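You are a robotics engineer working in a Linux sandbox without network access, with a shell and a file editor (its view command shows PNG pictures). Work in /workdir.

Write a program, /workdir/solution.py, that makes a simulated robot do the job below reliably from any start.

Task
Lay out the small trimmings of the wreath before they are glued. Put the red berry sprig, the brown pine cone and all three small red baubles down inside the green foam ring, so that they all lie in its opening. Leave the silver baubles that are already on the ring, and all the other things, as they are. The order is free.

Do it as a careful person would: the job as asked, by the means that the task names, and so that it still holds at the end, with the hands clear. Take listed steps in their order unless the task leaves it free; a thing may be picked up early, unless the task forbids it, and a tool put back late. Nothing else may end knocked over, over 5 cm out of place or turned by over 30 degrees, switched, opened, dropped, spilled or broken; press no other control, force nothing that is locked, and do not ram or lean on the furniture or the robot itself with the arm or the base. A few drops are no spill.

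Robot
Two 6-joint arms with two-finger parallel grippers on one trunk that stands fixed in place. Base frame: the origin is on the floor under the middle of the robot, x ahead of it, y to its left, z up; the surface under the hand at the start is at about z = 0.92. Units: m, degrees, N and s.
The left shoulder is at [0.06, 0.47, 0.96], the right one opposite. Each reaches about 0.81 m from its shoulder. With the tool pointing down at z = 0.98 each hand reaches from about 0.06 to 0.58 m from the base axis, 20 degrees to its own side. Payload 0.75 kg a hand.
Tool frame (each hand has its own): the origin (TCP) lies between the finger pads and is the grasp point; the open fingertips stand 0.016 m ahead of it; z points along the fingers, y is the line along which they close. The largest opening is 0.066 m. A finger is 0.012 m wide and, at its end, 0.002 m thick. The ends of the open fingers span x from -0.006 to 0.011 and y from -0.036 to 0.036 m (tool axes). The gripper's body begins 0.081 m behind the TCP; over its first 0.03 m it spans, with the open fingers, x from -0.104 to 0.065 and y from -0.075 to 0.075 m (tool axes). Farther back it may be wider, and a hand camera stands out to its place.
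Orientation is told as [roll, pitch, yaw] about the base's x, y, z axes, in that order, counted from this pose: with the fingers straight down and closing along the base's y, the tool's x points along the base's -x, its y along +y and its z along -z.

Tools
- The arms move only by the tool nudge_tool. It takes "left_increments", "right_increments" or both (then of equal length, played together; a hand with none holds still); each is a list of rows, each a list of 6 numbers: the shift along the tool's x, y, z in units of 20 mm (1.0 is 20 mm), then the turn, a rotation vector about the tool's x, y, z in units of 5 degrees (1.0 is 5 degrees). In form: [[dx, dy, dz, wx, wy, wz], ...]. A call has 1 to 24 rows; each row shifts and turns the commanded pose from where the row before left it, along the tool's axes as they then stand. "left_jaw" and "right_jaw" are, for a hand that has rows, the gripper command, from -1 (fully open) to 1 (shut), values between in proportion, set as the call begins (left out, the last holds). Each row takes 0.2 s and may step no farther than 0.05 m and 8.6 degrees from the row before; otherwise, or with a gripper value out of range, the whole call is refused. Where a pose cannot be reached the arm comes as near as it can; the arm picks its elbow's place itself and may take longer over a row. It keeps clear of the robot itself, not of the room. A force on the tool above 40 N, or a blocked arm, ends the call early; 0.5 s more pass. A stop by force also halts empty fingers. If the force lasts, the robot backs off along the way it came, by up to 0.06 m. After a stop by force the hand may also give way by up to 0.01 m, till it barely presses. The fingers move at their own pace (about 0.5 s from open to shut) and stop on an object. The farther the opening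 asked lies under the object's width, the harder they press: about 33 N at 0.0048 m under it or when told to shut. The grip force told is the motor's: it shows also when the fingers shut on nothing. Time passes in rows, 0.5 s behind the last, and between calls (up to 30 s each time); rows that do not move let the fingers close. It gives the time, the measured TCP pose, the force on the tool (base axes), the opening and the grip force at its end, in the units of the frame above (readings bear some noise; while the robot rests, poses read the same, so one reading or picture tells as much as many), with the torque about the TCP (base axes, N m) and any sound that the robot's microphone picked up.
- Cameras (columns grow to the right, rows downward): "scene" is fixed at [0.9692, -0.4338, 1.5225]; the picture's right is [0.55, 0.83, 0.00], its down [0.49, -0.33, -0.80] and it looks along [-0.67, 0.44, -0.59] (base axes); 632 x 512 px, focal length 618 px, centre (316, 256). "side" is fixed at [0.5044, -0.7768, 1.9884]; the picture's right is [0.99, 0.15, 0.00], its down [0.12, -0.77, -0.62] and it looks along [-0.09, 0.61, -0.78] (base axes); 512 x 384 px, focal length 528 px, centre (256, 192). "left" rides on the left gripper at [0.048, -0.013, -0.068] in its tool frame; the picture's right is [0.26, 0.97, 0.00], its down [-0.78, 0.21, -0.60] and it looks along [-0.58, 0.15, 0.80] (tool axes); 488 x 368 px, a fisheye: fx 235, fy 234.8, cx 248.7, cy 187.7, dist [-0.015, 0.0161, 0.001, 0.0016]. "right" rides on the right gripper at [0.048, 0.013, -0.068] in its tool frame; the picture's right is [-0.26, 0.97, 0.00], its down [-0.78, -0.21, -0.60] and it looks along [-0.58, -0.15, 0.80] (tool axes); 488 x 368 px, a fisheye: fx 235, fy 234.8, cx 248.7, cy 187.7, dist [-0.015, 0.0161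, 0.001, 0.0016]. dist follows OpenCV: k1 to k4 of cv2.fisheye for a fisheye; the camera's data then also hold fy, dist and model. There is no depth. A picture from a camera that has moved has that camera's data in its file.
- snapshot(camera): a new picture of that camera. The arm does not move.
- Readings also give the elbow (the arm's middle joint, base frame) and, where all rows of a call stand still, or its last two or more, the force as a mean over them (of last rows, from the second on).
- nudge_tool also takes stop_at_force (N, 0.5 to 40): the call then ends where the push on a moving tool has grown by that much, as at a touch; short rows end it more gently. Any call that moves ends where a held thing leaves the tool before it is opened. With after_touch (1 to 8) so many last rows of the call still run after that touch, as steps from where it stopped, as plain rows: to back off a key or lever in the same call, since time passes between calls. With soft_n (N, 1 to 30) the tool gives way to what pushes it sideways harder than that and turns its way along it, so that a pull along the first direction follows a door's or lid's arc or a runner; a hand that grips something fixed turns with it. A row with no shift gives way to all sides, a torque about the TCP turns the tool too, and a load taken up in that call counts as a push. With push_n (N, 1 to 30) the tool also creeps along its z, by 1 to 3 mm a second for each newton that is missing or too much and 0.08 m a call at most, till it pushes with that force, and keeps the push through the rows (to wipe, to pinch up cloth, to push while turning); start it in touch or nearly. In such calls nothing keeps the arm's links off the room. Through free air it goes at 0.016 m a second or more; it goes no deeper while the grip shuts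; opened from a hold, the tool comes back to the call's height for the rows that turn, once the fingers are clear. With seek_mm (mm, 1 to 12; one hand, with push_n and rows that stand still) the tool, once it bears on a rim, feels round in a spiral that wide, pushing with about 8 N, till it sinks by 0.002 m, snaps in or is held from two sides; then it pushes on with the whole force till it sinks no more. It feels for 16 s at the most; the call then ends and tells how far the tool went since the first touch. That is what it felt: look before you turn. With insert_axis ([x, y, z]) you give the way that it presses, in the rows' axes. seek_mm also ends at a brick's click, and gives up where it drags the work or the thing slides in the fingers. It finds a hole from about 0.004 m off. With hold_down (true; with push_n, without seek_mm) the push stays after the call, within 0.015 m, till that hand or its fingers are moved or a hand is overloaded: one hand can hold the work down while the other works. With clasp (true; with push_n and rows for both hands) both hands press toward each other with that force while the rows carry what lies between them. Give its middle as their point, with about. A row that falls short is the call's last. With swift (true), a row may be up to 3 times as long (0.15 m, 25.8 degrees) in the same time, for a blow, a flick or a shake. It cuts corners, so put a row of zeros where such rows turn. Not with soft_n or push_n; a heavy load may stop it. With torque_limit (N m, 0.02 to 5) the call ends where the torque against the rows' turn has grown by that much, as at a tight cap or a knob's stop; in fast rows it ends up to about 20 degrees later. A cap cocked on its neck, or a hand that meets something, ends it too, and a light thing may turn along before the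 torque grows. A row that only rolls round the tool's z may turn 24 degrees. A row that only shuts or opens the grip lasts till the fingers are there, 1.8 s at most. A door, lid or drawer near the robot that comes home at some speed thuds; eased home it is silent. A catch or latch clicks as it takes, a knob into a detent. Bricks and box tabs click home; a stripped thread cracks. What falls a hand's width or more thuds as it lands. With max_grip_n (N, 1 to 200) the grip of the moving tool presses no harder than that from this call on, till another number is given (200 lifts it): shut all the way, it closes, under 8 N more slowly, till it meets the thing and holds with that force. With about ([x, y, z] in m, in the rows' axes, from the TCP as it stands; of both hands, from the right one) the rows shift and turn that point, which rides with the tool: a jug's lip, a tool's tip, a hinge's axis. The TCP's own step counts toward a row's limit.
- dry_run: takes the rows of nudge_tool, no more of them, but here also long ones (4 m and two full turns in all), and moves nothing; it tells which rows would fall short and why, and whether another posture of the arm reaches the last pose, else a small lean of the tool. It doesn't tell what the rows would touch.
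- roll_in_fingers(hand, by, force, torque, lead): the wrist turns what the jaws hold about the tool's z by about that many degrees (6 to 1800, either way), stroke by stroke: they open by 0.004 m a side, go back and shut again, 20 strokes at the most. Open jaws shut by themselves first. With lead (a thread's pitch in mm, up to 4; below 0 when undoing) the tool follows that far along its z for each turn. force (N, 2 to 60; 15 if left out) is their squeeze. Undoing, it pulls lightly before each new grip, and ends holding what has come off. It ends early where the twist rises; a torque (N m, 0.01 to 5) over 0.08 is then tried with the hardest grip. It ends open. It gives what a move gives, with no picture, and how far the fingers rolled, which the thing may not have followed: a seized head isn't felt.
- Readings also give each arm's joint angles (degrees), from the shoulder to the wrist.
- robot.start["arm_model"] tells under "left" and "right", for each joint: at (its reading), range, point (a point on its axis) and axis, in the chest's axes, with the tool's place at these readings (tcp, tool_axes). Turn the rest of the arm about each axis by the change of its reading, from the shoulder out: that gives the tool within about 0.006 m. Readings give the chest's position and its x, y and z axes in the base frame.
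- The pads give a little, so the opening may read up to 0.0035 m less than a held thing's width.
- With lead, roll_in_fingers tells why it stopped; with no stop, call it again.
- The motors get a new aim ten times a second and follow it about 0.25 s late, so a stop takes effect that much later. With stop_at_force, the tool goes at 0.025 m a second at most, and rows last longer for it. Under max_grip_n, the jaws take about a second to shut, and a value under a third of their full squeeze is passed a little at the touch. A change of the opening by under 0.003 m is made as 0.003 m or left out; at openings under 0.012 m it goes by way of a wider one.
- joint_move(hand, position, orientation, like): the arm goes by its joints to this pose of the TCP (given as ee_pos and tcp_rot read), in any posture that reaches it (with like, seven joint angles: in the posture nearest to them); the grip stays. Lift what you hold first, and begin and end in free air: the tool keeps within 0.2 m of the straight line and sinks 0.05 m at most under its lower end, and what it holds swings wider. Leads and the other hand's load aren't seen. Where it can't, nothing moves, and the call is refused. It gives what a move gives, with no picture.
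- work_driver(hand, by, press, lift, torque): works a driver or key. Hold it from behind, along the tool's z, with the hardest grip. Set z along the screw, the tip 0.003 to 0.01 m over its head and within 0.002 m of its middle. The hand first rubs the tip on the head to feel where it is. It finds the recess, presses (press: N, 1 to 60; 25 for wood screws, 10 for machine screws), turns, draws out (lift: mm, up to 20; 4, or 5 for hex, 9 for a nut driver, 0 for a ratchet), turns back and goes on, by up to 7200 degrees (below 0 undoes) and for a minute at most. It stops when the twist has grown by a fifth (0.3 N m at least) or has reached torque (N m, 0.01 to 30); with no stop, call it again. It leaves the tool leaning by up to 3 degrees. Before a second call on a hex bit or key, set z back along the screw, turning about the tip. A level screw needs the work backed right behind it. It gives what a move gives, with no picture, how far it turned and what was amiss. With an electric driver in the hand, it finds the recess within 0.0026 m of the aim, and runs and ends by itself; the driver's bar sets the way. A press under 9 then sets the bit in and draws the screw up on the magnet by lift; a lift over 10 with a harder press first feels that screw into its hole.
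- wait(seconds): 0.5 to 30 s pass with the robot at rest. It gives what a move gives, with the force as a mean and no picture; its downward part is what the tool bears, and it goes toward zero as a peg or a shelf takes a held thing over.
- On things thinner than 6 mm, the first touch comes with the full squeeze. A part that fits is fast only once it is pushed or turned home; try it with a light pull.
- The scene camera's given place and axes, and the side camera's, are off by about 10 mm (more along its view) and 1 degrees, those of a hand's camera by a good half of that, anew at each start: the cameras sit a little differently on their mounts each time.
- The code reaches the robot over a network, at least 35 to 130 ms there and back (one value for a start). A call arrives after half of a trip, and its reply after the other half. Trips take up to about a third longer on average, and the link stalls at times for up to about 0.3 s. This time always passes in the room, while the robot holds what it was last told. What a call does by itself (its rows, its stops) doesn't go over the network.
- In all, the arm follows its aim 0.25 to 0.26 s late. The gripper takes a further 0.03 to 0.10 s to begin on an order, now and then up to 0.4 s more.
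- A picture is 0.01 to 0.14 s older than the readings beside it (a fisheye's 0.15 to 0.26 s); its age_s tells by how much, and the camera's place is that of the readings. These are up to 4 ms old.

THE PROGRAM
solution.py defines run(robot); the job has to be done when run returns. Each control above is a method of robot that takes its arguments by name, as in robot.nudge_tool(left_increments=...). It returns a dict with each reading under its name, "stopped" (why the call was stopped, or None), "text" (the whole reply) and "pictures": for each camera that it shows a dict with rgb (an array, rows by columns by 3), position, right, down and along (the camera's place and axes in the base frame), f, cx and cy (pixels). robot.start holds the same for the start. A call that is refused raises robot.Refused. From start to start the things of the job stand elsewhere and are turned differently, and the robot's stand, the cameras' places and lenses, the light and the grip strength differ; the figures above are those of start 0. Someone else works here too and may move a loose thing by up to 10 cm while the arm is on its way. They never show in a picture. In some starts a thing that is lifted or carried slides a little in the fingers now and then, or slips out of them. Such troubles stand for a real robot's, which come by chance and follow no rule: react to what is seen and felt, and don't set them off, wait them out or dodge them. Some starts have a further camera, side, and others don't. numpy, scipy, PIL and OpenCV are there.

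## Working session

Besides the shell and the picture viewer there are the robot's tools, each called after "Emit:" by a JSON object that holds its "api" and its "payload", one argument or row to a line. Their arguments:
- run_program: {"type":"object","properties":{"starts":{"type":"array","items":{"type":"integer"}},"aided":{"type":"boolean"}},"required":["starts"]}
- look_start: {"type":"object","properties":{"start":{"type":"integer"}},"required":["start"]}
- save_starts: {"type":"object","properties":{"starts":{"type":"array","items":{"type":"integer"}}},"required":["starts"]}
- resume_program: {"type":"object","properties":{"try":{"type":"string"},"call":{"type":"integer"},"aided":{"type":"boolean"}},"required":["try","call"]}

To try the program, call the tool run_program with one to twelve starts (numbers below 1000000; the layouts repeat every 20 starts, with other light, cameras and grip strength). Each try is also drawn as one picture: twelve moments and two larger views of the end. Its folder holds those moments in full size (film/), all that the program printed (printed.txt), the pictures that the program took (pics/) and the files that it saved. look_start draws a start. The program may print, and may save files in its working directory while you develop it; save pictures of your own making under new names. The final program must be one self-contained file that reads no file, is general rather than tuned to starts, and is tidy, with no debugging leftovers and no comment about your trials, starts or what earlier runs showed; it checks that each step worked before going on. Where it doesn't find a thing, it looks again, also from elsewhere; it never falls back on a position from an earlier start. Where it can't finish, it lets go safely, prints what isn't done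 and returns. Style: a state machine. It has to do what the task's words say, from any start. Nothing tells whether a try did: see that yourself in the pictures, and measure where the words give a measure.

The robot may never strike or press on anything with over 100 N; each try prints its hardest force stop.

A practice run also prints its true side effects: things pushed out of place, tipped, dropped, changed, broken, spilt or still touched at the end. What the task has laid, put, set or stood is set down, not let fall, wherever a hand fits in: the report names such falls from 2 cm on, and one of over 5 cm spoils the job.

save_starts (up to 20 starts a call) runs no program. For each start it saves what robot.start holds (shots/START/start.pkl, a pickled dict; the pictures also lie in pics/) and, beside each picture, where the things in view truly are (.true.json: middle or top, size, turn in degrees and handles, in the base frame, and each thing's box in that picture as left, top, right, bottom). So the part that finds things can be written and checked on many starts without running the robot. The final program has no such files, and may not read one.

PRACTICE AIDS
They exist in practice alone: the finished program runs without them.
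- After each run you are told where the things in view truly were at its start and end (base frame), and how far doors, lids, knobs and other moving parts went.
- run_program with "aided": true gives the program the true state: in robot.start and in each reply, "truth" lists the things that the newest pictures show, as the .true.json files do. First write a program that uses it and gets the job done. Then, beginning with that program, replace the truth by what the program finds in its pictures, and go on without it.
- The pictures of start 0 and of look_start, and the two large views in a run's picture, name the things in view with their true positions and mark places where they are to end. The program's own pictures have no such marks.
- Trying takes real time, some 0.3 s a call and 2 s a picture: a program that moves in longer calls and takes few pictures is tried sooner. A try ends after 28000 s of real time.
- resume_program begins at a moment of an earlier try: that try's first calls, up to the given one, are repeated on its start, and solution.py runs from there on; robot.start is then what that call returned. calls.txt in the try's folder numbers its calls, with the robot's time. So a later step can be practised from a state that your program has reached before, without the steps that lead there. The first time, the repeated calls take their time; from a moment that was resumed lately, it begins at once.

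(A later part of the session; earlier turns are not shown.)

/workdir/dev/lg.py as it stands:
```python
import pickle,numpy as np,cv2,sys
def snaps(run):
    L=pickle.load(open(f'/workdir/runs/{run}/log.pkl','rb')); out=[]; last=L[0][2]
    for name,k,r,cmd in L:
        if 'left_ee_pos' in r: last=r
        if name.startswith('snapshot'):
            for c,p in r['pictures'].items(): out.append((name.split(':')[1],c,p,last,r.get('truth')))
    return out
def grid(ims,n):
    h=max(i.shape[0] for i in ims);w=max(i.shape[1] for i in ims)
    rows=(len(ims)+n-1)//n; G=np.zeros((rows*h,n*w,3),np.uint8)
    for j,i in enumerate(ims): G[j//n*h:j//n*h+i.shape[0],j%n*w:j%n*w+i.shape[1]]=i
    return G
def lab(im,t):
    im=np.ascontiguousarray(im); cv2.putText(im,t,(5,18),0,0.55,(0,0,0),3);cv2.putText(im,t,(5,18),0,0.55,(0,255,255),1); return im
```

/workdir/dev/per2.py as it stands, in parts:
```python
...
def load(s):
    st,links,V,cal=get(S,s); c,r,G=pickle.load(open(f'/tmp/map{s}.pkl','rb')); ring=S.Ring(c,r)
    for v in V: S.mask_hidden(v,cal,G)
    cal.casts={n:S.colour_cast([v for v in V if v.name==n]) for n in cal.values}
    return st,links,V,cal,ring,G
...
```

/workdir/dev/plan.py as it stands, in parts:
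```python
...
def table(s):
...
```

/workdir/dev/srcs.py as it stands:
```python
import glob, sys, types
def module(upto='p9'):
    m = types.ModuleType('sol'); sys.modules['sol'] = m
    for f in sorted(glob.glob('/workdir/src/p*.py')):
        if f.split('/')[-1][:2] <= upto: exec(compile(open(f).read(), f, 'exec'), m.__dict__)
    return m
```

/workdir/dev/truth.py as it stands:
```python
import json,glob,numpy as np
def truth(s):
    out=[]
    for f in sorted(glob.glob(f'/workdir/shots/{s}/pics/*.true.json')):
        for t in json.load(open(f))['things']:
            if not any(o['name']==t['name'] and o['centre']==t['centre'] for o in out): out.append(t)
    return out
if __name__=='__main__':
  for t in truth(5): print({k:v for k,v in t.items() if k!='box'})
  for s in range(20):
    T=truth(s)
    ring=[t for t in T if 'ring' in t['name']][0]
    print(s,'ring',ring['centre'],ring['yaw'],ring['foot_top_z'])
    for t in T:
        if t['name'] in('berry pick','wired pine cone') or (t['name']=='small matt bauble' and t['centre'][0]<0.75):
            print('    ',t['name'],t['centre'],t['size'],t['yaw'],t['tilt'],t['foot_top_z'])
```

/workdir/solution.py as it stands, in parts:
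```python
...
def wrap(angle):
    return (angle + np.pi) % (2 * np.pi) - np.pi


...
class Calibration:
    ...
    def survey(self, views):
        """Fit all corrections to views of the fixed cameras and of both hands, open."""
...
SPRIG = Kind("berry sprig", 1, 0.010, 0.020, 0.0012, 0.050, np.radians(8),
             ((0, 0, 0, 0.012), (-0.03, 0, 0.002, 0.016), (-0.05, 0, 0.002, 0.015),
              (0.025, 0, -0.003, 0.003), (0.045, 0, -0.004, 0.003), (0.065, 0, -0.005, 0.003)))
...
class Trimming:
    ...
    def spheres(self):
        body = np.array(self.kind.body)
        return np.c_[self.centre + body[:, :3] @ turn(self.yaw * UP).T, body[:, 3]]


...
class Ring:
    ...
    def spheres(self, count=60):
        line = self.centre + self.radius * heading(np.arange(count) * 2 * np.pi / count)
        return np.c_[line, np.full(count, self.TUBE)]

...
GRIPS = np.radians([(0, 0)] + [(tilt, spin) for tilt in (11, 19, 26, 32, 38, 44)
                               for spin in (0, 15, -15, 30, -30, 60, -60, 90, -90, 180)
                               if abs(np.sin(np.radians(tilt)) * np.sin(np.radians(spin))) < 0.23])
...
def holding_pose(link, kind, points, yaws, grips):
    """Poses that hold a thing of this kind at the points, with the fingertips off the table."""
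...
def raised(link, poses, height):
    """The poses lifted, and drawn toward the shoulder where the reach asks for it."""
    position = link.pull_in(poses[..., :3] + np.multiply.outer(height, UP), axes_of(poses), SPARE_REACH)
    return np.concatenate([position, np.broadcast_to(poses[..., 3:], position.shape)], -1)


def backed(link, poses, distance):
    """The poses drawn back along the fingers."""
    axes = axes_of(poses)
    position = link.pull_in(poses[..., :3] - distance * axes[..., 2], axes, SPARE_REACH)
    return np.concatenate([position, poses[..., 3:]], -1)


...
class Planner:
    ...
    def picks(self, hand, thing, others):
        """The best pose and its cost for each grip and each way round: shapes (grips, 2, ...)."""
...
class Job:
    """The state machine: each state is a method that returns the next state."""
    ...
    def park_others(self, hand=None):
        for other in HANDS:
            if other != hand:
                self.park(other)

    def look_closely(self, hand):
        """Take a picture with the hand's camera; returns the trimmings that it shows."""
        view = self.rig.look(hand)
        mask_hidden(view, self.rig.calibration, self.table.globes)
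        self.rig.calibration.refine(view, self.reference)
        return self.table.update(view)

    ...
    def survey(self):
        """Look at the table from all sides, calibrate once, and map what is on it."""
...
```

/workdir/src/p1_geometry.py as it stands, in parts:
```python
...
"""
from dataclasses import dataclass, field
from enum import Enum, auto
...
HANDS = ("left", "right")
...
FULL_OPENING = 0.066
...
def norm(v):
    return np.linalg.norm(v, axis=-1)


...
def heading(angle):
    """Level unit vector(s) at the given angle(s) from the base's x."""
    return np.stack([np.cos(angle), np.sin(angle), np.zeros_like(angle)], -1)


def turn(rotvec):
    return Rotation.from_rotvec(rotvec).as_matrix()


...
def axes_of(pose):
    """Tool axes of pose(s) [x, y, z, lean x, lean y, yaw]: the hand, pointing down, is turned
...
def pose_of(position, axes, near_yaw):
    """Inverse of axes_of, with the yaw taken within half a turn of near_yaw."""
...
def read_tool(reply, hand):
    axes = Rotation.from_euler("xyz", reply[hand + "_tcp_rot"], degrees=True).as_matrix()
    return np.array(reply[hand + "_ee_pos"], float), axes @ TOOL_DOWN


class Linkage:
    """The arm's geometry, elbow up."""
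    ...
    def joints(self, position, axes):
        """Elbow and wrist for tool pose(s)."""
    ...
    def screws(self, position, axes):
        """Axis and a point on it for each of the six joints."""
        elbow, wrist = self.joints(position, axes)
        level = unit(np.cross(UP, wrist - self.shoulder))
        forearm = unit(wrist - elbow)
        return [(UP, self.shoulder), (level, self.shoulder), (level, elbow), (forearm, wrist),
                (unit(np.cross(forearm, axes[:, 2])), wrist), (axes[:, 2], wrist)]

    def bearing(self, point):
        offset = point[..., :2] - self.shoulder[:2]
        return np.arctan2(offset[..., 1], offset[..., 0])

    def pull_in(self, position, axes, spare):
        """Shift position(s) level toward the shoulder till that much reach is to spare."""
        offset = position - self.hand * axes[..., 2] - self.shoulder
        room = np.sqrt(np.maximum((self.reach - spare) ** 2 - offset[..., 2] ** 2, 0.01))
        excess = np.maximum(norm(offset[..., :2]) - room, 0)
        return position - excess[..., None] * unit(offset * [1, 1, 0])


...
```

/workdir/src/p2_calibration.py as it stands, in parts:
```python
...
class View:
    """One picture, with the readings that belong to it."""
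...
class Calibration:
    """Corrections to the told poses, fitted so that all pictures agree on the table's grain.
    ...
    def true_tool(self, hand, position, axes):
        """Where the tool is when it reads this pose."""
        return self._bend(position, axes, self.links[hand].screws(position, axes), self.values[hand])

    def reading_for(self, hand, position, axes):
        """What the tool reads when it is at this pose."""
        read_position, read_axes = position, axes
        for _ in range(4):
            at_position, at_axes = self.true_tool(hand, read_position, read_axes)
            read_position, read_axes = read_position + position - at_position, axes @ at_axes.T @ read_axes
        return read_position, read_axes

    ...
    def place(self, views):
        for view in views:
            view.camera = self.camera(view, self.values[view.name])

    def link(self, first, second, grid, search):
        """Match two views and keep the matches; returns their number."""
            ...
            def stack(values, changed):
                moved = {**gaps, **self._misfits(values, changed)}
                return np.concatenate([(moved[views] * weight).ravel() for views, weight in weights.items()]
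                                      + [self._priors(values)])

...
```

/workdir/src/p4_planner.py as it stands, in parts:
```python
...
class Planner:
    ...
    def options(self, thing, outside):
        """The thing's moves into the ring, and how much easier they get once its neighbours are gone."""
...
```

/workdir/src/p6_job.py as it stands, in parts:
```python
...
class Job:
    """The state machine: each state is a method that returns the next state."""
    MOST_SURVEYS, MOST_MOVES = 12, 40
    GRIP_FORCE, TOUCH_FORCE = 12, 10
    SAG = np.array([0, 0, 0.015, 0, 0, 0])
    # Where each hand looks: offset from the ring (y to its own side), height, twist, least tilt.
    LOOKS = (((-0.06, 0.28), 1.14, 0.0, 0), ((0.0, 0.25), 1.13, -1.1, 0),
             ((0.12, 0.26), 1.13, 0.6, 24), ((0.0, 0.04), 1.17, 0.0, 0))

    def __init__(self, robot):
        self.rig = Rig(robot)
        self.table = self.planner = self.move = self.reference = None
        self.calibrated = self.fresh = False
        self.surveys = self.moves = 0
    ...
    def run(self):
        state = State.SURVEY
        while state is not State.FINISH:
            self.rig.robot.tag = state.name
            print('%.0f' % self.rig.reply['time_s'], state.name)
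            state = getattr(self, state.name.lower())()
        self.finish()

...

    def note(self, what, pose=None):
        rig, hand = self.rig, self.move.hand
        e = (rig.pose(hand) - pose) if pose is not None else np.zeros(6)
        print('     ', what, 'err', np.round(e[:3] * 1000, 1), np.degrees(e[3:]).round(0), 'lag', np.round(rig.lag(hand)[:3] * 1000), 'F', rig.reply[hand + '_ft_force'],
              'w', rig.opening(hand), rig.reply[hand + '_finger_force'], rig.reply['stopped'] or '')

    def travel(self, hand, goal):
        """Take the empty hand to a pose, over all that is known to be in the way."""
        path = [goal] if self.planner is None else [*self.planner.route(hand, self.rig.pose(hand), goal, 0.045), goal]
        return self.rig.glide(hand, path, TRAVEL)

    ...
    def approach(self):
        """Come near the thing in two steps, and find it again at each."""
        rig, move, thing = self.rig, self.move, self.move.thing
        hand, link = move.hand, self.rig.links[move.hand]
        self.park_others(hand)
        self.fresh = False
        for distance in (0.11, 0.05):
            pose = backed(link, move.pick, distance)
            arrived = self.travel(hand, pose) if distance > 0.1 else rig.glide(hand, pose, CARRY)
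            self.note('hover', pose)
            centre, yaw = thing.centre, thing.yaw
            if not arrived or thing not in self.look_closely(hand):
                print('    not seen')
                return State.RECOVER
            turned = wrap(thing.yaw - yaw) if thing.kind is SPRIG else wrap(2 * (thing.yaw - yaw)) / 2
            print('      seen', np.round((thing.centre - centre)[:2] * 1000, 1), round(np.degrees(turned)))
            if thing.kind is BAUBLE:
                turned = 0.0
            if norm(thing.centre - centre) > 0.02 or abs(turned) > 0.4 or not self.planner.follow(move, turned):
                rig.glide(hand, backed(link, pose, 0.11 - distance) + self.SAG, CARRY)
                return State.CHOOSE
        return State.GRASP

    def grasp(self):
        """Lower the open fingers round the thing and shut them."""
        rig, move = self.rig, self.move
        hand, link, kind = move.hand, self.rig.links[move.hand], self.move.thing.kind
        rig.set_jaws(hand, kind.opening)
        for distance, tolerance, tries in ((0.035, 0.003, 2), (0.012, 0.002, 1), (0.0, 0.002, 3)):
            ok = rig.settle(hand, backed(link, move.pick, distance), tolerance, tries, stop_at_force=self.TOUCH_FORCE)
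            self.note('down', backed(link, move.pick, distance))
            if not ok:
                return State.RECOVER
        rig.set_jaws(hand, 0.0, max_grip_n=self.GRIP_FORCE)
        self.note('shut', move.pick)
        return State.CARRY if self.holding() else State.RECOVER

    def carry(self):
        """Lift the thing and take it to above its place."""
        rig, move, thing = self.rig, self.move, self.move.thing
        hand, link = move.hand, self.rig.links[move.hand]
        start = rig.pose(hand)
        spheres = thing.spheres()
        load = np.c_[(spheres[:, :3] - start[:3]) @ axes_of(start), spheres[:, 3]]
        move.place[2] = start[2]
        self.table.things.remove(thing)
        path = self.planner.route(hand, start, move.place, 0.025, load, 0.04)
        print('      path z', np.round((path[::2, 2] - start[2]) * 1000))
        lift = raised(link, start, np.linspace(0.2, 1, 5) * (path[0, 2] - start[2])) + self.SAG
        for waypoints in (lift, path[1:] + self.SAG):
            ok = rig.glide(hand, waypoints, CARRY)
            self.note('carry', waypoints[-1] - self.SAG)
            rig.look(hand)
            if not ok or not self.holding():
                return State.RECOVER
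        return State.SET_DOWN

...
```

```bash
cd /workdir/dev && python3 - <<'E'
import pickle
L=pickle.load(open('/workdir/runs/007_start3/log.pkl','rb'))
st=L[0][2]
print(st['arm_model']['left'])
for n,k,r,_ in L[1:3]: print(n,k,{a:b for a,b in r.items() if a not in('pictures','truth','text')})
print([t for t in st['truth'] if 'berry' in t['name'] or 'cone' in t['name']])
E
```

```text
{'at': [0.09, -19.33, 0.0, 90.91, -0.08, 108.89, 0.12], 'range': [[-175.0, 175.0], [-104.0, 70.0], [0.0, 0.0], [2.0, 178.0], [-175.0, 175.0], [-105.0, 126.0], [-175.0, 175.0]], 'point': [[0.06, 0.47, -0.0481], [0.06, 0.47, 0.0], [0.06, 0.47, 0.0], [0.0169, 0.4701, 0.3028], [0.2067, 0.4698, 0.366], [0.3015, 0.4696, 0.3976], [0.3007, 0.4698, 0.2928]], 'axis': [[0.0, 0.0, -1.0], [0.0016, 1.0, 0.0], [0.0, 0.0, 0.0], [0.0016, 1.0, 0.0], [-0.9488, 0.0015, -0.3159], [0.0012, 1.0, 0.0014], [0.0083, -0.0014, 1.0]], 'slides': [False, False, False, False, False, False, False], 'tcp': [0.2999, 0.4699, 0.1978], 'tool_axes': [[-1.0, -0.0017, 0.0075], [-0.0017, 1.0, 0.0014], [-0.0075, 0.0014, -1.0]]}
nudge_tool:SURVEY {'left_increments': [[0.29631841963311684, -0.25866672806800856, -0.0439394646088455, 0.001481075687686543, -0.005926024366440687, 0.0014763100782785824], [0.7406558454828719, -0.6467764667423331, -0.11014813527261255, 0.0036993489778498977, -0.014815895361242528, 0.0036907747368816737], [0.9623959658725991, -0.8411658334779529, -0.14416568729386503, 0.004802019339948461, -0.01926244398286998, 0.004798006668004303], [0.9618002678273755, -0.841629347327924, -0.1454303491537251, 0.004793953634290724, -0.01926445292466705, 0.004798006668004308], [0.7393863265971158, -0.6477638756373498, -0.11284198041586614, 0.0036821675939050537, -0.014820174763665978, 0.0036907747368816676], [0.29561249096037173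, -0.25921533612411957, -0.04543592498950332, 0.0014715304721205542, -0.005928401800917043, 0.0014763100782760397], [0.0, 0.0, 0.0, 0.0, 0.0, 0.0], [0.0, 0.0, 0.0, 0.0, 0.0, 0.0]]} {'stopped': None, 'time_s': 2.2, 'left_ee_pos': [0.223, 0.3993, 1.1706], 'left_tcp_rot': [0.5, -0.1, 0.1], 'left_ft_force': [10.1, -2.2, 10.0], 'left_mean force': [9.06, -2.87, 9.74], 'left_ft_torque': [-0.08, -0.32, -0.01], 'left_grip_width': 0.066, 'left_finger_force': 0.0, 'left_joint angles': [24.0, -29.7, 0.0, 96.0, -0.5, 113.7, 23.8], 'left_elbow': [-0.0281, 0.5092, 1.25], 'right_ee_pos': [0.301, -0.1866, 1.1445], 'right_tcp_rot': [-0.2, 0.5, 0.1], 'right_ft_force': [0.6, 2.3, 1.8], 'right_mean force': [0.57, 2.17, 1.96], 'right_ft_torque': [-0.14, -0.04, -0.02], 'right_grip_width': 0.066, 'right_finger_force': 0.0, 'right_joint angles': [49.5, 5.5, 0.0, 66.7, 0.2, 108.3, 49.5], 'right_elbow': [0.117, -0.4029, 1.2531], "left joints allow a turn about the tool's z of": [190.0, -150.0], 'chest position': [0.0, -0.0, 0.9601], 'chest axes': [[1.0, 0.0, 0.0], [0.0, 1.0, 0.0], [0.0, 0.0, 1.0]]}
nudge_tool:SURVEY {'right_increments': [[0.08042219208466253, -0.20982851831919738, -0.023230854834935682, -0.0011805636931093897, -0.0015740607924092313, 0.0003976394599828403], [0.22231474868055928, -0.5801152323414833, -0.06431678627475806, -0.003264195617362073, -0.004351601904499797, 0.0010993561361270026], [0.33571613176287923, -0.8763487704950171, -0.09753654288557784, -0.004931810557840999, -0.006573102599803898, 0.001660729442251377], [0.42059772191302863, -1.0985298964944126, -0.12297822801522436, -0.006183474136572347, -0.008238513349090065, 0.0020817593907263387], [0.47698034971190933, -1.2466573869360347, -0.1405753085783457, -0.007019013832003242, -0.009347963224729267, 0.002362446004359097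], [0.5049215460794114, -1.3207287830634387, -0.15014734950178216, -0.007438087113702986, -0.009901708996560123, 0.0025027893047971927], [0.5045027856882089, -1.320741137285257, -0.15144074810014313, -0.007440249564484573, -0.009900084210842867, 0.002502789304797182], [0.47581659439485346, -1.246691642113074, -0.1441694481479035, -0.0070250229481315625, -0.009343448196622485, 0.002362446004359097], [0.4189534463601395, -1.0985780761586659, -0.12805562112884414, -0.006191963205155566, -0.00823213497622542, 0.0020817593907263405], [0.33398843105039194, -0.8763990489815543, -0.10287031029764052, -0.004940728376506686, -0.006566402079949197, 0.0016607294422513747], [0.2209677245164356, -0.5801540739907065, -0.06847404198854741, -0.0032711464727008615, -0.0043463792883029675, 0.0010993561361269974], [0.07989495324533723, -0.20984354626881152, -0.024857418034629947, -0.0011832833234095013, -0.001572017348429532, 0.00039763945998318574], [0.0, 0.0, 0.0, 0.0, 0.0, 0.0], [0.0, 0.0, 0.0, 0.0, 0.0, 0.0]]} {'stopped': None, 'time_s': 5.6, 'left_ee_pos': [0.2225, 0.3993, 1.1702], 'left_tcp_rot': [0.5, 0.0, 0.0], 'left_ft_force': [7.7, -1.3, 5.5], 'left_mean force': [8.15, -2.09, 7.28], 'left_ft_torque': [-0.06, -0.27, -0.04], 'left_grip_width': 0.066, 'left_finger_force': 0.0, 'left_joint angles': [24.1, -29.7, 0.0, 96.1, -0.5, 113.8, 23.8], 'left_elbow': [-0.0289, 0.5102, 1.2498], 'right_ee_pos': [0.2243, -0.3996, 1.1685], 'right_tcp_rot': [0.4, 0.1, -0.1], 'right_ft_force': [8.2, 4.6, 7.9], 'right_mean force': [8.13, 5.29, 7.91], 'right_ft_torque': [0.07, -0.45, -0.06], 'right_grip_width': 0.066, 'right_finger_force': 0.1, 'right_joint angles': [22.7, -29.7, 0.0, 96.5, 0.5, 113.2, 22.9], 'right_elbow': [-0.0299, -0.507, 1.25], "right joints allow a turn about the tool's z of": [150.0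, -190.0], 'chest position': [0.0, -0.0, 0.9601], 'chest axes': [[1.0, 0.0, 0.0], [0.0, 1.0, 0.0], [0.0, 0.0, 1.0]]}
[{'name': 'berry pick', 'centre': [0.385, 0.243, 0.932], 'size': [0.13, 0.039, 0.024], 'yaw': 152.0, 'tilt': 0, 'foot_top_z': [0.92, 0.944]}, {'name': 'wired pine cone', 'centre': [0.393, -0.304, 0.942], 'size': [0.09, 0.041, 0.041], 'yaw': -10.0, 'tilt': 15, 'foot_top_z': [0.909, 0.975]}]
```

```bash
cd /workdir/dev && cat > leads.py <<'E'
import pickle,sys,glob,numpy as np
from srcs import module
S=module('p2'); from scipy.spatial.transform import Rotation as Rot
def jq(link,a,b):
    (p,R),(p2,R2)=a,b
    pm=(p+p2)/2; rv=Rot.from_matrix(R2@R.T).as_rotvec(); Rm=S.turn(rv/2)@R
    J=np.array([np.r_[np.cross(ax,pm-pt),ax] for ax,pt in link.screws(pm,Rm)]).T
    return np.degrees(np.linalg.lstsq(J,np.r_[p2-p,rv],rcond=1e-3)[0])
def data(run):
    L=pickle.load(open(f'/workdir/runs/{run}/log.pkl','rb')); st=L[0][2]
    links={h:S.Linkage(st,h) for h in S.HANDS}; cmd={h:S.read_tool(st,h) for h in S.HANDS}; last=st
    for name,k,r,_ in L[1:]:
        if not name.startswith('nudge'): continue
        for h in S.HANDS:
            if h+'_increments' not in k: continue
            p,R=cmd[h]; dq=[]
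            for row in k[h+'_increments']:
                p2=p+R@np.array(row[:3])*.02; R2=R@Rot.from_rotvec(np.radians(np.array(row[3:])*5)).as_matrix(); dq.append(jq(links[h],(p,R),(p2,R2))); p,R=p2,R2
            rd=S.read_tool(r,h); bad=r['stopped'] or any('out of reach' in x for x in r); cmd[h]=(p,R) if not bad else rd
            if not bad: yield name.split(':')[1],h,np.array(dq),jq(links[h],rd,(p,R)),S.norm((links[h].joints(*rd)[1]-links[h].shoulder)[:2]),jq(links[h],S.read_tool(last,h),rd),r
        last=r
if __name__=='__main__':
  for run in sys.argv[1:]:
    D=list(data(run))
    for h in S.HANDS:
        s=run[-7:]+' '+h[0]
        for j in range(6):
            for sg in(1,-1):
                v=[d[3][j] for d in D if d[1]==h and (sg*d[2][-8:,j]>=-1e-3).all() and sg*d[2][-8:,j].sum()>1.5 and sg*d[5][j]>.5]
                s+=' %5s'%('%.1f'%np.median(v) if v else '-')
            s+=' |'
        print(s)
E
python3 leads.py 007_start3 $(cd ../runs; ls -d 006*)
```

```text
_start3 l   0.2  -0.0 |   0.4  -1.4 |   0.5   0.1 |  -0.2  -0.3 |  -0.1  -0.3 |   0.2  -0.2 |
_start3 r   0.3   0.9 |   0.5  -1.0 |   0.2  -0.4 |  -0.4  -0.7 |   0.2  -0.2 |   0.5   0.2 |
_start0 l  -1.2  -0.3 |   0.8  -0.6 |  -0.0  -0.8 |     -     - |   0.4  -0.0 |   0.0  -0.7 |
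_start0 r   0.4   0.7 |   0.6  -0.2 |   0.1  -0.3 |     -     - |   0.1  -0.3 |   0.5   0.1 |
_start1 l   0.9   0.1 |   0.1  -1.3 |   0.5  -0.4 |     -     - |   0.2  -0.4 |   0.3  -0.1 |
_start1 r   0.1   0.9 |   0.6  -0.6 |   0.1  -0.5 |     -     - |   0.1  -0.3 |   0.6  -0.0 |
start10 l  -1.1  -0.4 |   0.7  -0.9 |   0.0  -0.9 |     -     - |   0.4  -0.1 |  -0.0  -0.5 |
start10 r   0.5   1.5 |   0.4  -0.6 |   0.2  -0.2 |     -     - |   0.1  -0.2 |   0.5   0.0 |
start13 l  -0.7  -0.4 |   0.8  -0.8 |   0.1  -1.0 |     -     - |   0.3  -0.0 |  -0.2  -0.6 |
start13 r   0.3   1.2 |   0.8  -0.3 |   0.2  -0.5 |     -     - |   0.2  -0.3 |   0.4   0.0 |
start17 l   0.7   0.1 |  -0.0  -0.4 |   0.1   0.0 |     -     - |   0.3  -0.4 |   0.2  -0.3 |
start17 r   0.6   1.0 |   0.5  -0.4 |   0.1  -0.6 |     -     - |   0.2  -0.3 |   0.5  -0.0 |
start18 l  -0.9  -0.4 |   0.8  -0.8 |   0.0  -0.7 |     -     - |   0.4  -0.2 |  -0.1  -0.7 |
start18 r   0.6   1.4 |   1.0  -0.2 |   0.0  -1.0 |     -     - |   0.4  -0.0 |   0.7   0.1 |
start19 l   0.9   0.0 |   0.4  -1.1 |   0.1  -0.5 |     -     - |   0.3  -0.2 |   0.4  -0.1 |
start19 r   0.3   0.7 |   0.6  -0.9 |   0.2  -0.4 |     -     - |   0.0  -0.3 |   0.7  -0.0 |
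_start2 l   0.4   0.1 |   0.1  -0.6 |   0.4  -0.5 |     -     - |  -0.0  -0.6 |   0.4  -0.4 |
_start2 r   0.4   0.7 |   0.6  -0.9 |   0.3  -0.6 |     -     - |   0.2  -0.1 |   0.7  -0.0 |
_start3 l   0.8   0.4 |  -0.1  -1.4 |   0.6  -0.0 |     -     - |  -0.0  -0.4 |   0.5  -0.2 |
_start3 r   0.2   0.7 |   0.5  -0.9 |   0.3  -0.0 |     -     - |  -0.0  -0.3 |   0.7   0.1 |
_start5 l  -0.5  -0.4 |   0.5  -0.9 |   0.0  -0.3 |     -     - |   0.6  -0.1 |  -0.2  -0.6 |
_start5 r  -0.2  -0.7 |   0.1  -0.5 |   0.2  -0.3 |     -     - |   0.2  -0.6 |  -0.0  -0.4 |
_start7 l  -0.8  -0.3 |   0.4  -0.8 |   0.2  -0.3 |     -     - |   0.4  -0.3 |   0.1  -0.4 |
_start7 r   0.3   0.9 |   1.0  -0.1 |   0.1  -1.0 |     -     - |   0.2  -0.2 |   0.4  -0.0 |
_start9 l   0.6   0.1 |   0.0  -1.2 |   0.4  -0.2 |     -     - |   0.1  -0.5 |   0.2  -0.0 |
_start9 r   0.1   0.4 |   0.4  -0.8 |   0.3  -0.3 |     -     - |  -0.0  -0.5 |   0.3  -0.1 |
```

```bash
cd /workdir/dev && python3 - <<'E'
from lg import *
S=snaps('007_start3')
idx=[i for i,s in enumerate(S) if s[0] in('APPROACH','CARRY','SET_DOWN') and s[1]=='left']
print([(i,S[i][0],S[i][3]['time_s']) for i in idx])
sel=[i for i in idx if S[i][3]['time_s']<356]
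ims=[]
for i in sel[1:2]+sel[3:4]+sel[5:9]:
    im=S[i][2]['rgb'][60:330,110:380]
    ims.append(lab(cv2.resize(im,None,fx=2,fy=2,interpolation=cv2.INTER_CUBIC),'%s %.0f'%(S[i][0],S[i][3]['time_s'])))
cv2.imwrite('a.png',grid(ims,3)[...,::-1])
E
```

```text
[(10, 'APPROACH', 82.6), (11, 'APPROACH', 85.9), (27, 'APPROACH', 224.9), (28, 'APPROACH', 227.8), (39, 'APPROACH', 318.1), (40, 'APPROACH', 321.1), (41, 'CARRY', 335.5), (42, 'CARRY', 340.6), (43, 'SET_DOWN', 353.5), (44, 'APPROACH', 358.4), (45, 'APPROACH', 361.5), (46, 'CARRY', 375.9), (47, 'CARRY', 380.1), (48, 'SET_DOWN', 396.6)]
```

View /workdir/dev/a.png

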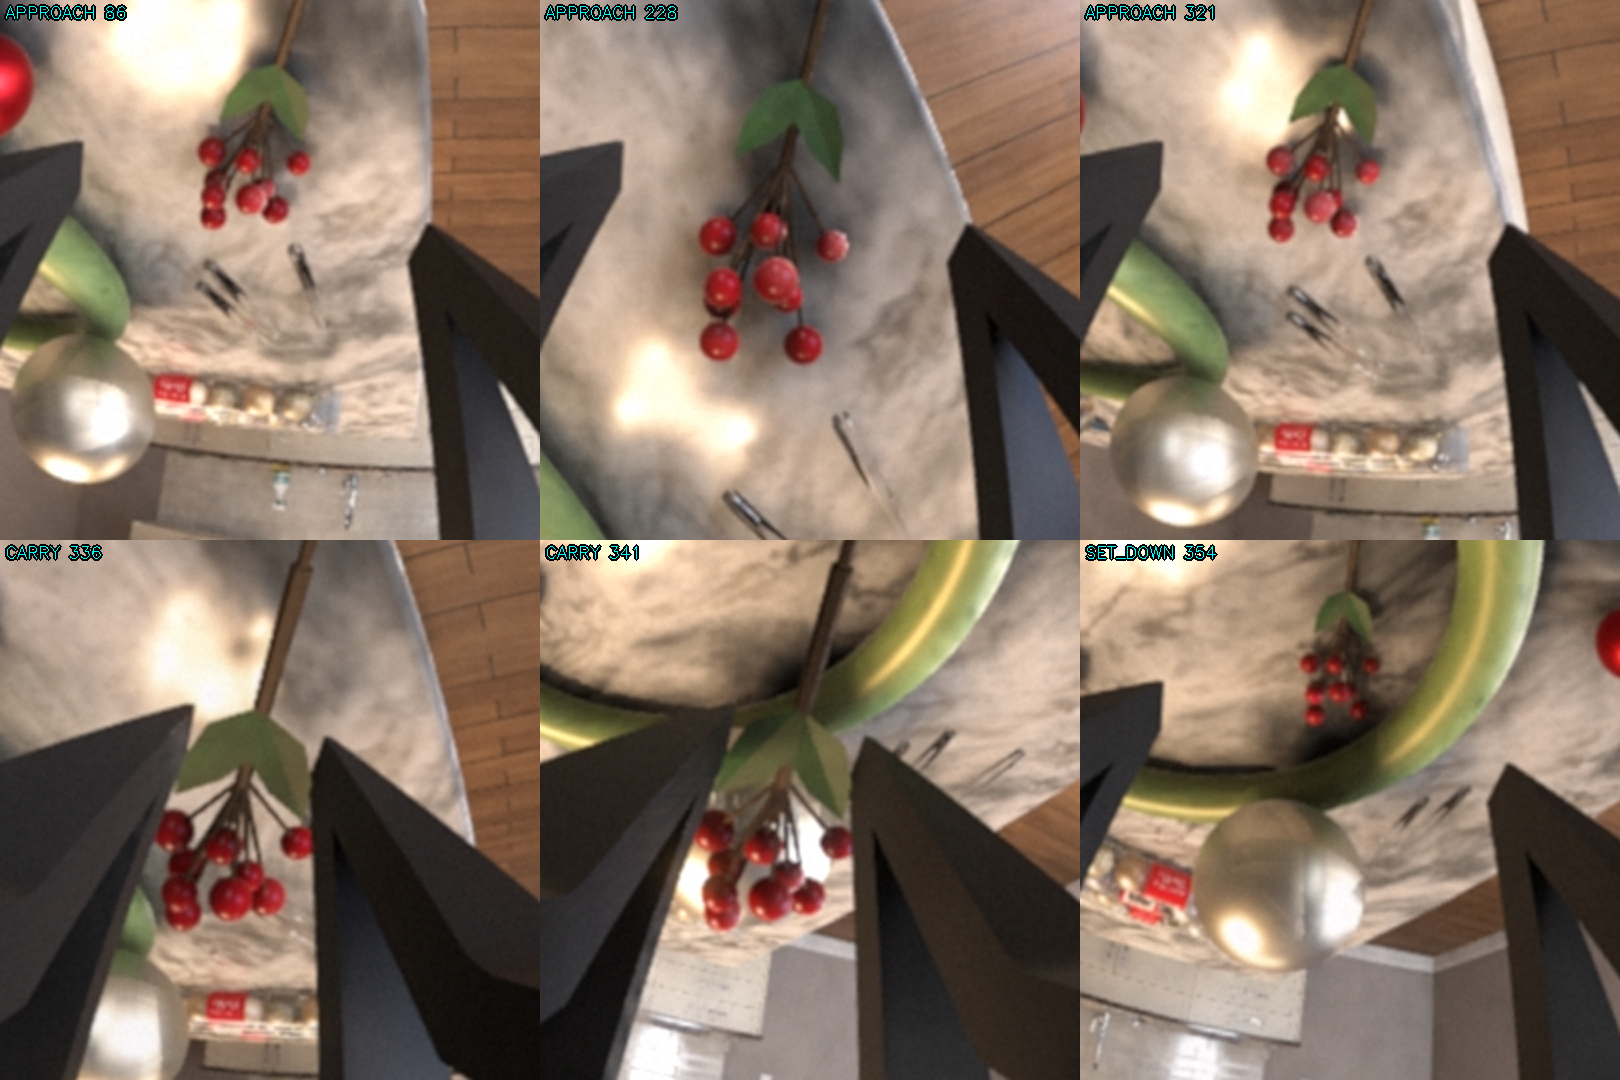

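```bash
cd /workdir && python3 - <<'E'
import re
p=open('src/p1_geometry.py').read()
p=p.replace("from dataclasses import dataclass, field","from dataclasses import dataclass")
p=p.replace('''    def bearing(self, point):''','''    def elevation(self, position, axes):
        """The shoulder joint's angle: how steeply the upper arm rises."""
        elbow, wrist = self.joints(position, axes)
        return np.arctan2(elbow[2] - self.shoulder[2], (elbow - self.shoulder) @ heading(self.bearing(wrist)))

    def elevated(self, position, axes, angle):
        """The tool's pose once the shoulder alone has risen by that angle."""
        rotation = turn(-angle * self.screws(position, axes)[1][0])
        return self.shoulder + rotation @ (position - self.shoulder), rotation @ axes

    def bearing(self, point):''')
open('src/p1_geometry.py','w').write(p)
E
cat > src/p5_rig.py <<'E'


# ---------------------------------------------------------------------------- motion

TRAVEL, CARRY, CREEP = 0.15, 0.09, 0.04     # top speeds, m/s


class Rig:
    """The robot, its newest readings, and the pose that each arm was last told."""
    ROW_TIME, ROW_TURN, MOVING_ROWS, STILL_ROWS = 0.2, np.radians(7), 22, 2
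    SHOULDER_PLAY = np.radians([-0.1, 1.7])     # the lead that its friction takes, sinking and rising

    def __init__(self, robot):
        self.robot, self.reply = robot, robot.start
        self.links = {hand: Linkage(robot.start, hand) for hand in HANDS}
        self.fixed_cameras = [name for name in robot.start["pictures"] if name not in HANDS]
        self.calibration = Calibration(self.links, [*self.fixed_cameras, *HANDS])
        self.commands = {hand: read_tool(robot.start, hand) for hand in HANDS}

    def pose(self, hand):
        """Where the tool truly is."""
        position, axes = self.calibration.true_tool(hand, *read_tool(self.reply, hand))
        link = self.links[hand]
        return pose_of(position, axes, link.bearing(link.joints(position, axes)[1]))

    def opening(self, hand):
        return self.reply[hand + "_grip_width"]

    def look(self, name):
        view = View(name, self.robot.snapshot(camera=name)["pictures"][name], self.reply, self.links)
        self.calibration.place([view])
        return view

    def _commands(self, hand, poses):
        """The commands that bring the soft arm to the true poses, one after the other.

        They lead by what the arm lags now, fading along the way, and cross the shoulder's play
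        where that joint turns back."""
        link, read, told = self.links[hand], read_tool(self.reply, hand), self.commands[hand]
        shift, twist = told[0] - read[0], Rotation.from_matrix(told[1] @ read[1].T).as_rotvec()
        last = link.elevation(*read)
        lead = first_lead = link.elevation(*told) - last
        for pose in poses:
            position, axes = self.calibration.reading_for(hand, pose[:3], axes_of(pose))
            kept, elevation = np.exp(-(norm(position - read[0]) / 0.15) ** 2), link.elevation(position, axes)
            limits = np.r_[self.SHOULDER_PLAY, kept * first_lead]
            lead, last = np.clip(lead + 3 * (elevation - last), limits.min(), limits.max()), elevation
            position, axes = link.elevated(position + kept * shift, turn(kept * twist) @ axes, lead - kept * first_lead)
            yield link.pull_in(position, axes, 0.003), axes

    def _send(self, hand, commands, **options):
        """Play one row for each command and come to rest; returns whether all rows were played."""
        rows, (last_position, last_axes) = [], self.commands[hand]
        for position, axes in commands:
            rotation = Rotation.from_matrix(last_axes.T @ axes).as_rotvec(degrees=True)
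            row = np.r_[(position - last_position) @ last_axes / 0.02, rotation / 5]
            rows.append(row.tolist())
            last_position, last_axes = position, axes
        options[hand + "_increments"] = rows + [[0.0] * 6] * self.STILL_ROWS
        self.reply = self.robot.nudge_tool(**options)
        whole = not self.reply["stopped"] and not any("out of reach" in key for key in self.reply)
        self.commands[hand] = (last_position, last_axes) if whole else read_tool(self.reply, hand)
        return whole

    def glide(self, hand, waypoints, speed):
        """Take the tool through the waypoints, easing in and out."""
        path = np.vstack([self.pose(hand), waypoints])
        steps = np.diff(path, axis=0)
        marks = np.cumsum(np.r_[0, np.maximum(norm(steps[:, :3]) / (speed * self.ROW_TIME),
                                              norm(steps[:, 3:]) / self.ROW_TURN) + 1e-6])
        calls = int(np.ceil(1.5 * marks[-1] / self.MOVING_ROWS))
        share = np.linspace(0, 1, max(3, int(np.ceil(1.5 * marks[-1] / calls))) + 1)[1:]
        for call in range(calls):
            at = (call + share ** 2 * (3 - 2 * share)) * marks[-1] / calls
            poses = np.stack([np.interp(at, marks, column) for column in path.T], 1)
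            if not self._send(hand, self._commands(hand, poses)):
                return False
        return True

    def miss(self, hand, pose):
        return norm((pose - self.pose(hand))[:3])

    def settle(self, hand, pose, tolerance, tries):
        """Creep to a pose, correcting till the tool is that near or the tries are used up."""
        for _ in range(tries):
            if self.miss(hand, pose) < tolerance:
                break
            if not self.glide(hand, pose, CREEP):
                return False
            self.robot.note(hand, pose, self)
        return True

    def set_jaws(self, hand, opening, **options):
        options[hand + "_jaw"] = float(np.clip(1 - 2 * opening / FULL_OPENING, -1, 1))
        return self._send(hand, [self.commands[hand]] * 3, **options)
E
cat > dev/logtail.py <<'E'


import pickle as _pickle, traceback as _tb
class _Log:
    def __init__(s, robot):
        s._r = robot; s.start = robot.start; s.Refused = robot.Refused; s.log = [('start', None, robot.start, None)]; s.tag = ''
        s.f = open('debug.txt', 'w')
    def say(s, *a):
        print(*a, file=s.f, flush=True)
    def note(s, hand, pose, rig, what='try'):
        e = rig.pose(hand) - pose; link = rig.links[hand]; read = read_tool(rig.reply, hand)
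        F = np.array(rig.reply[hand + '_ft_force'])
        s.say('      %-6s err %5.1f %5.1f %5.1f' % (what, *(e[:3] * 1000)), 'lag %3.0f %3.0f %3.0f' % tuple((rig.commands[hand][0] - read[0]) * 1000),
              'lead %4.1f' % np.degrees(link.elevation(*rig.commands[hand]) - link.elevation(*read)), 'F %2.0f z %3.0f' % (norm(F), F[2]),
              'w %.1f %.0fN' % (rig.opening(hand) * 1000, rig.reply[hand + '_finger_force']), rig.reply['stopped'] or '')
    def __getattr__(s, name):
        def call(**k):
            r = getattr(s._r, name)(**k); s.log.append((name + ':' + s.tag, k, r, None))
            if r.get('stopped'): s.say('   STOP', r['time_s'], r['stopped'])
            return r
        return call
_run = run
def run(robot):
    r = _Log(robot)
    try: _run(r)
    finally: _pickle.dump(r.log, open('log.pkl', 'wb'))
E
python3 - <<'E'
p=open('/workdir/src/p6_job.py').read()
p=p.replace("    GRIP_FORCE, TOUCH_FORCE = 12, 10\n    SAG = np.array([0, 0, 0.015, 0, 0, 0])\n","    GRIP_FORCE = 12\n")
p=p.replace(" + self.SAG","").replace(" - self.SAG","").replace(", stop_at_force=self.TOUCH_FORCE","")
p=p.replace("print('%.0f'","self.rig.robot.say('%.0f'").replace("print('  ","self.rig.robot.say('  ")
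a=p.index("    def note(self"); b=p.index("    def travel(")
p=p[:a]+'''    def note(self, what, pose):
        self.rig.robot.note(self.move.hand, pose, self.rig, what)

'''+p[b:]
open('/workdir/src/p6_job.py','w').write(p)
E
cd dev; python3 - <<'E'
from truth import truth
for s in range(20):
    print(s,[(t['size'],t['yaw'],t.get('tilt')) for t in truth(s) if t['name'] in('berry pick','wired pine cone')])
E
```

```text
0 [([0.13, 0.039, 0.024], 141.0, 0), ([0.09, 0.041, 0.041], 130.0, 15)]
1 [([0.13, 0.039, 0.024], -172.0, 0), ([0.09, 0.041, 0.041], 62.0, 15)]
2 [([0.13, 0.039, 0.024], 5.0, 0), ([0.09, 0.041, 0.041], 121.0, 15)]
3 [([0.13, 0.039, 0.024], 152.0, 0), ([0.09, 0.041, 0.041], -10.0, 15)]
4 [([0.13, 0.039, 0.024], 180.0, 0), ([0.09, 0.041, 0.041], 97.0, 15)]
5 [([0.13, 0.039, 0.024], -179.0, 0), ([0.09, 0.041, 0.041], 134.0, 15)]
6 [([0.13, 0.039, 0.024], 91.0, 0), ([0.09, 0.041, 0.041], 98.0, 15)]
7 [([0.13, 0.039, 0.024], 90.0, 0), ([0.09, 0.041, 0.041], -37.0, 15)]
8 [([0.13, 0.039, 0.024], 90.0, 0), ([0.09, 0.041, 0.041], -161.0, 15)]
9 [([0.13, 0.039, 0.024], 95.0, 0), ([0.09, 0.041, 0.041], -152.0, 15)]
10 [([0.13, 0.039, 0.024], 90.0, 0), ([0.09, 0.041, 0.041], 164.0, 15)]
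11 [([0.13, 0.039, 0.024], -167.0, 0), ([0.09, 0.041, 0.041], -169.0, 15)]
12 [([0.13, 0.039, 0.024], -150.0, 0), ([0.09, 0.041, 0.041], -134.0, 15)]
13 [([0.13, 0.039, 0.024], 90.0, 0), ([0.09, 0.041, 0.041], 41.0, 15)]
14 [([0.13, 0.039, 0.024], 90.0, 0), ([0.09, 0.041, 0.041], -155.0, 15)]
15 [([0.13, 0.039, 0.024], -178.0, 0), ([0.09, 0.041, 0.041], 131.0, 15)]
16 [([0.13, 0.039, 0.024], 90.0, 0), ([0.09, 0.041, 0.041], -20.0, 15)]
17 [([0.13, 0.039, 0.024], 90.0, 0), ([0.09, 0.041, 0.041], -103.0, 15)]
18 [([0.13, 0.039, 0.024], 90.0, 0), ([0.09, 0.041, 0.041], 146.0, 15)]
19 [([0.13, 0.039, 0.024], 14.0, 0), ([0.09, 0.041, 0.041], 122.0, 15)]
```

```bash
cd /workdir && cat > dev/probe_sprig.py <<'E'

def run(robot):
    job = Job(robot); rig = job.rig
    job.survey()
    hand, link = 'left', rig.links['left']
    job.park_others(hand)
    thing = [t for t in job.table.things if t.kind is SPRIG][0]
    for off, dz, dy in ((0,0,0),(-0.04,0,0),(-0.03,0,0),(-0.015,0,0),(-0.04,0.004,0.004),(0,0.003,-0.003),(-0.048,0,0),(0.02,-0.001,0)):
        others = job.table.spheres(without=[thing])
        def plan():
            fake = Trimming(SPRIG, thing.centre + off*heading(thing.yaw) + dy*heading(thing.yaw+np.pi/2), thing.yaw)
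            return fake
        poses, costs = job.planner.picks(hand, plan(), others)
        g, w = np.unravel_index(costs.argmin(), costs.shape); pick = poses[g, w]
        robot.tag = 'hover'
        job.travel(hand, backed(link, pick, 0.11))
        rig.glide(hand, backed(link, pick, 0.05), CARRY)
        y0 = thing.yaw
        seen = thing in job.look_closely(hand)
        robot.say('OFF', off, dz, dy, 'grip', np.degrees(GRIPS[g]), w, seen, thing.centre.round(4), np.degrees(thing.yaw).round())
        pick = holding_pose(link, SPRIG, plan().centre, pick[5] + wrap(thing.yaw - y0), GRIPS[g]); pick[2] += dz
        rig.set_jaws(hand, 0.054)
        for d, tol, n in ((0.03, 0.003, 1), (0.012, 0.002, 1), (0.0, 0.002, 3)):
            rig.settle(hand, backed(link, pick, d), tol, n)
        rig.set_jaws(hand, 0.0, max_grip_n=12); robot.note(hand, pick, rig, 'shut')
        rig.set_jaws(hand, 0.0); robot.note(hand, pick, rig, 'shut2')
        robot.tag = 'shut %g' % off; rig.look(hand)
        start = rig.pose(hand)
        rig.glide(hand, raised(link, start, np.linspace(.01, .04, 4)), CARRY); robot.note(hand, raised(link, start, .04), rig, 'lift')
        robot.tag = 'lift %g' % off; rig.look(hand); rig.look('scene')
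        for d, tol, n in ((0.012, 0.002, 1), (0.0, 0.002, 3)):
            rig.settle(hand, raised(link, start, d), tol, n)
        rig.set_jaws(hand, 0.05); robot.note(hand, start, rig, 'open')
        rig.glide(hand, raised(link, rig.pose(hand), np.linspace(.02, .08, 4)), CARRY)
        rig.set_jaws(hand, FULL_OPENING)
E
cat src/p[1-6]_*.py dev/probe_sprig.py dev/logtail.py > solution.py && python3 -c "import solution"
```

```text
(no output)
```

Emit:
{"api": "run_program", "payload": {
  "starts": [3,8],
  "aided": true
}}

```text
start 3: the program ran to its end; ended at 331 s after 172 calls; force stops 0; side effects: none; picture: runs/008_start3/film.png
truly, at the start (base frame, m): berry pick middle [0.385, 0.243, 0.932], turned 152.0 degrees; foam wreath ring middle [0.447, -0.042, 0.936], turned 90.0 degrees; wired pine cone middle [0.393, -0.304, 0.942], turned -10.0 degrees; small matt bauble middle [0.32, -0.26, 0.941], turned 90.0 degrees; small matt bauble middle [0.35, 0.16, 0.941], turned 90.0 degrees; small matt bauble middle [0.606, -0.333, 0.941], turned 118.0 degrees; large matt bauble middle [0.358, -0.121, 0.982], turned -6.0 degrees; hooked medium shiny bauble middle [0.594, -0.166, 0.958], turned -168.0 degrees; large matt bauble middle [0.391, -0.501, 0.978], turned 90.0 degrees; large matt bauble middle [0.546, 0.077, 0.995], turned 51.0 degrees; hot glue stick middle [0.529, 0.224, 0.923], turned -92.0 degrees; medium matt bauble middle [0.5, -0.502, 0.97], turned 74.0 degrees; hot glue stick middle [0.542, 0.182, 0.923], turned -85.0 degrees
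truly, at the end (base frame, m): berry pick middle [0.419, 0.27, 0.932], turned 111.0 degrees; foam wreath ring middle [0.447, -0.042, 0.936], turned 90.0 degrees; wired pine cone middle [0.393, -0.304, 0.942], turned -10.0 degrees; small matt bauble middle [0.32, -0.26, 0.941], turned 90.0 degrees; small matt bauble middle [0.35, 0.16, 0.941], turned 90.0 degrees; small matt bauble middle [0.606, -0.333, 0.941], turned 118.0 degrees; hot glue stick middle [0.529, 0.224, 0.923], turned -92.0 degrees; hot glue stick middle [0.542, 0.182, 0.923], turned -85.0 degrees; hot glue stick middle [0.566, 0.168, 0.923], turned -84.0 degrees; large matt bauble middle [0.546, 0.077, 0.995], turned 51.0 degrees; large matt bauble middle [0.391, -0.501, 0.978], turned 90.0 degrees; large shiny bauble middle [0.391, -0.61, 0.978], turned -155.0 degrees; medium matt bauble middle [0.5, -0.502, 0.97], turned 74.0 degrees; large matt bauble middle [0.358, -0.121, 0.982], turned -6.0 degrees; tube lid middle [0.782, 0.203, 0.939], turned 79.0 degrees; small glitter bauble middle [0.777, 0.162, 0.937], turned -12.0 degrees
truly, parts that move: bauble hook turns from -118 (shut) to 118 (open) degrees: 118 at the start, 118 to 118 on the way, 118 at the end; bauble hook turns from -118 (shut) to 118 (open) degrees: 118 at the start, 118 to 118 on the way, 118 at the end; bauble hook turns from -118 (shut) to 118 (open) degrees: 118 at the start, 118 to 118 on the way, 118 at the end

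start 8: the program ran to its end; ended at 320 s after 168 calls; force stops 0; side effects: tube red ball on the floor; picture: runs/008_start8/film.png
truly, at the start (base frame, m): berry pick middle [0.391, 0.226, 0.932], turned 90.0 degrees; foam wreath ring middle [0.447, -0.042, 0.936], turned 90.0 degrees; wired pine cone middle [0.454, -0.294, 0.942], turned -161.0 degrees; small matt bauble middle [0.32, -0.26, 0.941], turned 90.0 degrees; small matt bauble middle [0.35, 0.16, 0.941], turned 90.0 degrees; small matt bauble middle [0.552, -0.272, 0.941], turned -88.0 degrees; large matt bauble middle [0.358, -0.121, 0.982], turned -6.0 degrees; hooked medium shiny bauble middle [0.594, -0.166, 0.958], turned -168.0 degrees; large matt bauble middle [0.391, -0.501, 0.978], turned 90.0 degrees; large matt bauble middle [0.546, 0.077, 0.995], turned 51.0 degrees; hot glue stick middle [0.529, 0.224, 0.923], turned -92.0 degrees; medium matt bauble middle [0.5, -0.502, 0.97], turned 74.0 degrees; hot glue stick middle [0.542, 0.182, 0.923], turned -85.0 degrees
truly, at the end (base frame, m): berry pick middle [0.387, 0.22, 0.932], turned 80.0 degrees; foam wreath ring middle [0.447, -0.042, 0.936], turned 90.0 degrees; wired pine cone middle [0.454, -0.294, 0.942], turned -161.0 degrees; small matt bauble middle [0.32, -0.26, 0.941], turned 90.0 degrees; small matt bauble middle [0.446, 0.512, 0.015], turned -168.0 degrees; small matt bauble middle [0.552, -0.272, 0.941], turned -88.0 degrees; hot glue stick middle [0.529, 0.224, 0.923], turned -92.0 degrees; hot glue stick middle [0.542, 0.182, 0.923], turned -85.0 degrees; hot glue stick middle [0.566, 0.168, 0.923], turned -84.0 degrees; large matt bauble middle [0.546, 0.077, 0.995], turned 51.0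 degrees; large matt bauble middle [0.391, -0.501, 0.978], turned 90.0 degrees; large shiny bauble middle [0.391, -0.61, 0.978], turned -155.0 degrees; large matt bauble middle [0.358, -0.121, 0.982], turned -6.0 degrees; medium matt bauble middle [0.5, -0.502, 0.97], turned 74.0 degrees; divided bauble box middle [0.445, -0.61, 0.945], turned 90.0 degrees; small glitter bauble middle [0.777, 0.162, 0.937], turned -12.0 degrees
truly, parts that move: bauble hook turns from -118 (shut) to 118 (open) degrees: 118 at the start, 118 to 118 on the way, 118 at the end; bauble hook turns from -118 (shut) to 118 (open) degrees: 118 at the start, 118 to 118 on the way, 118 at the end; bauble hook turns from -118 (shut) to 118 (open) degrees: 118 at the start, 118 to 118 on the way, 118 at the end
```

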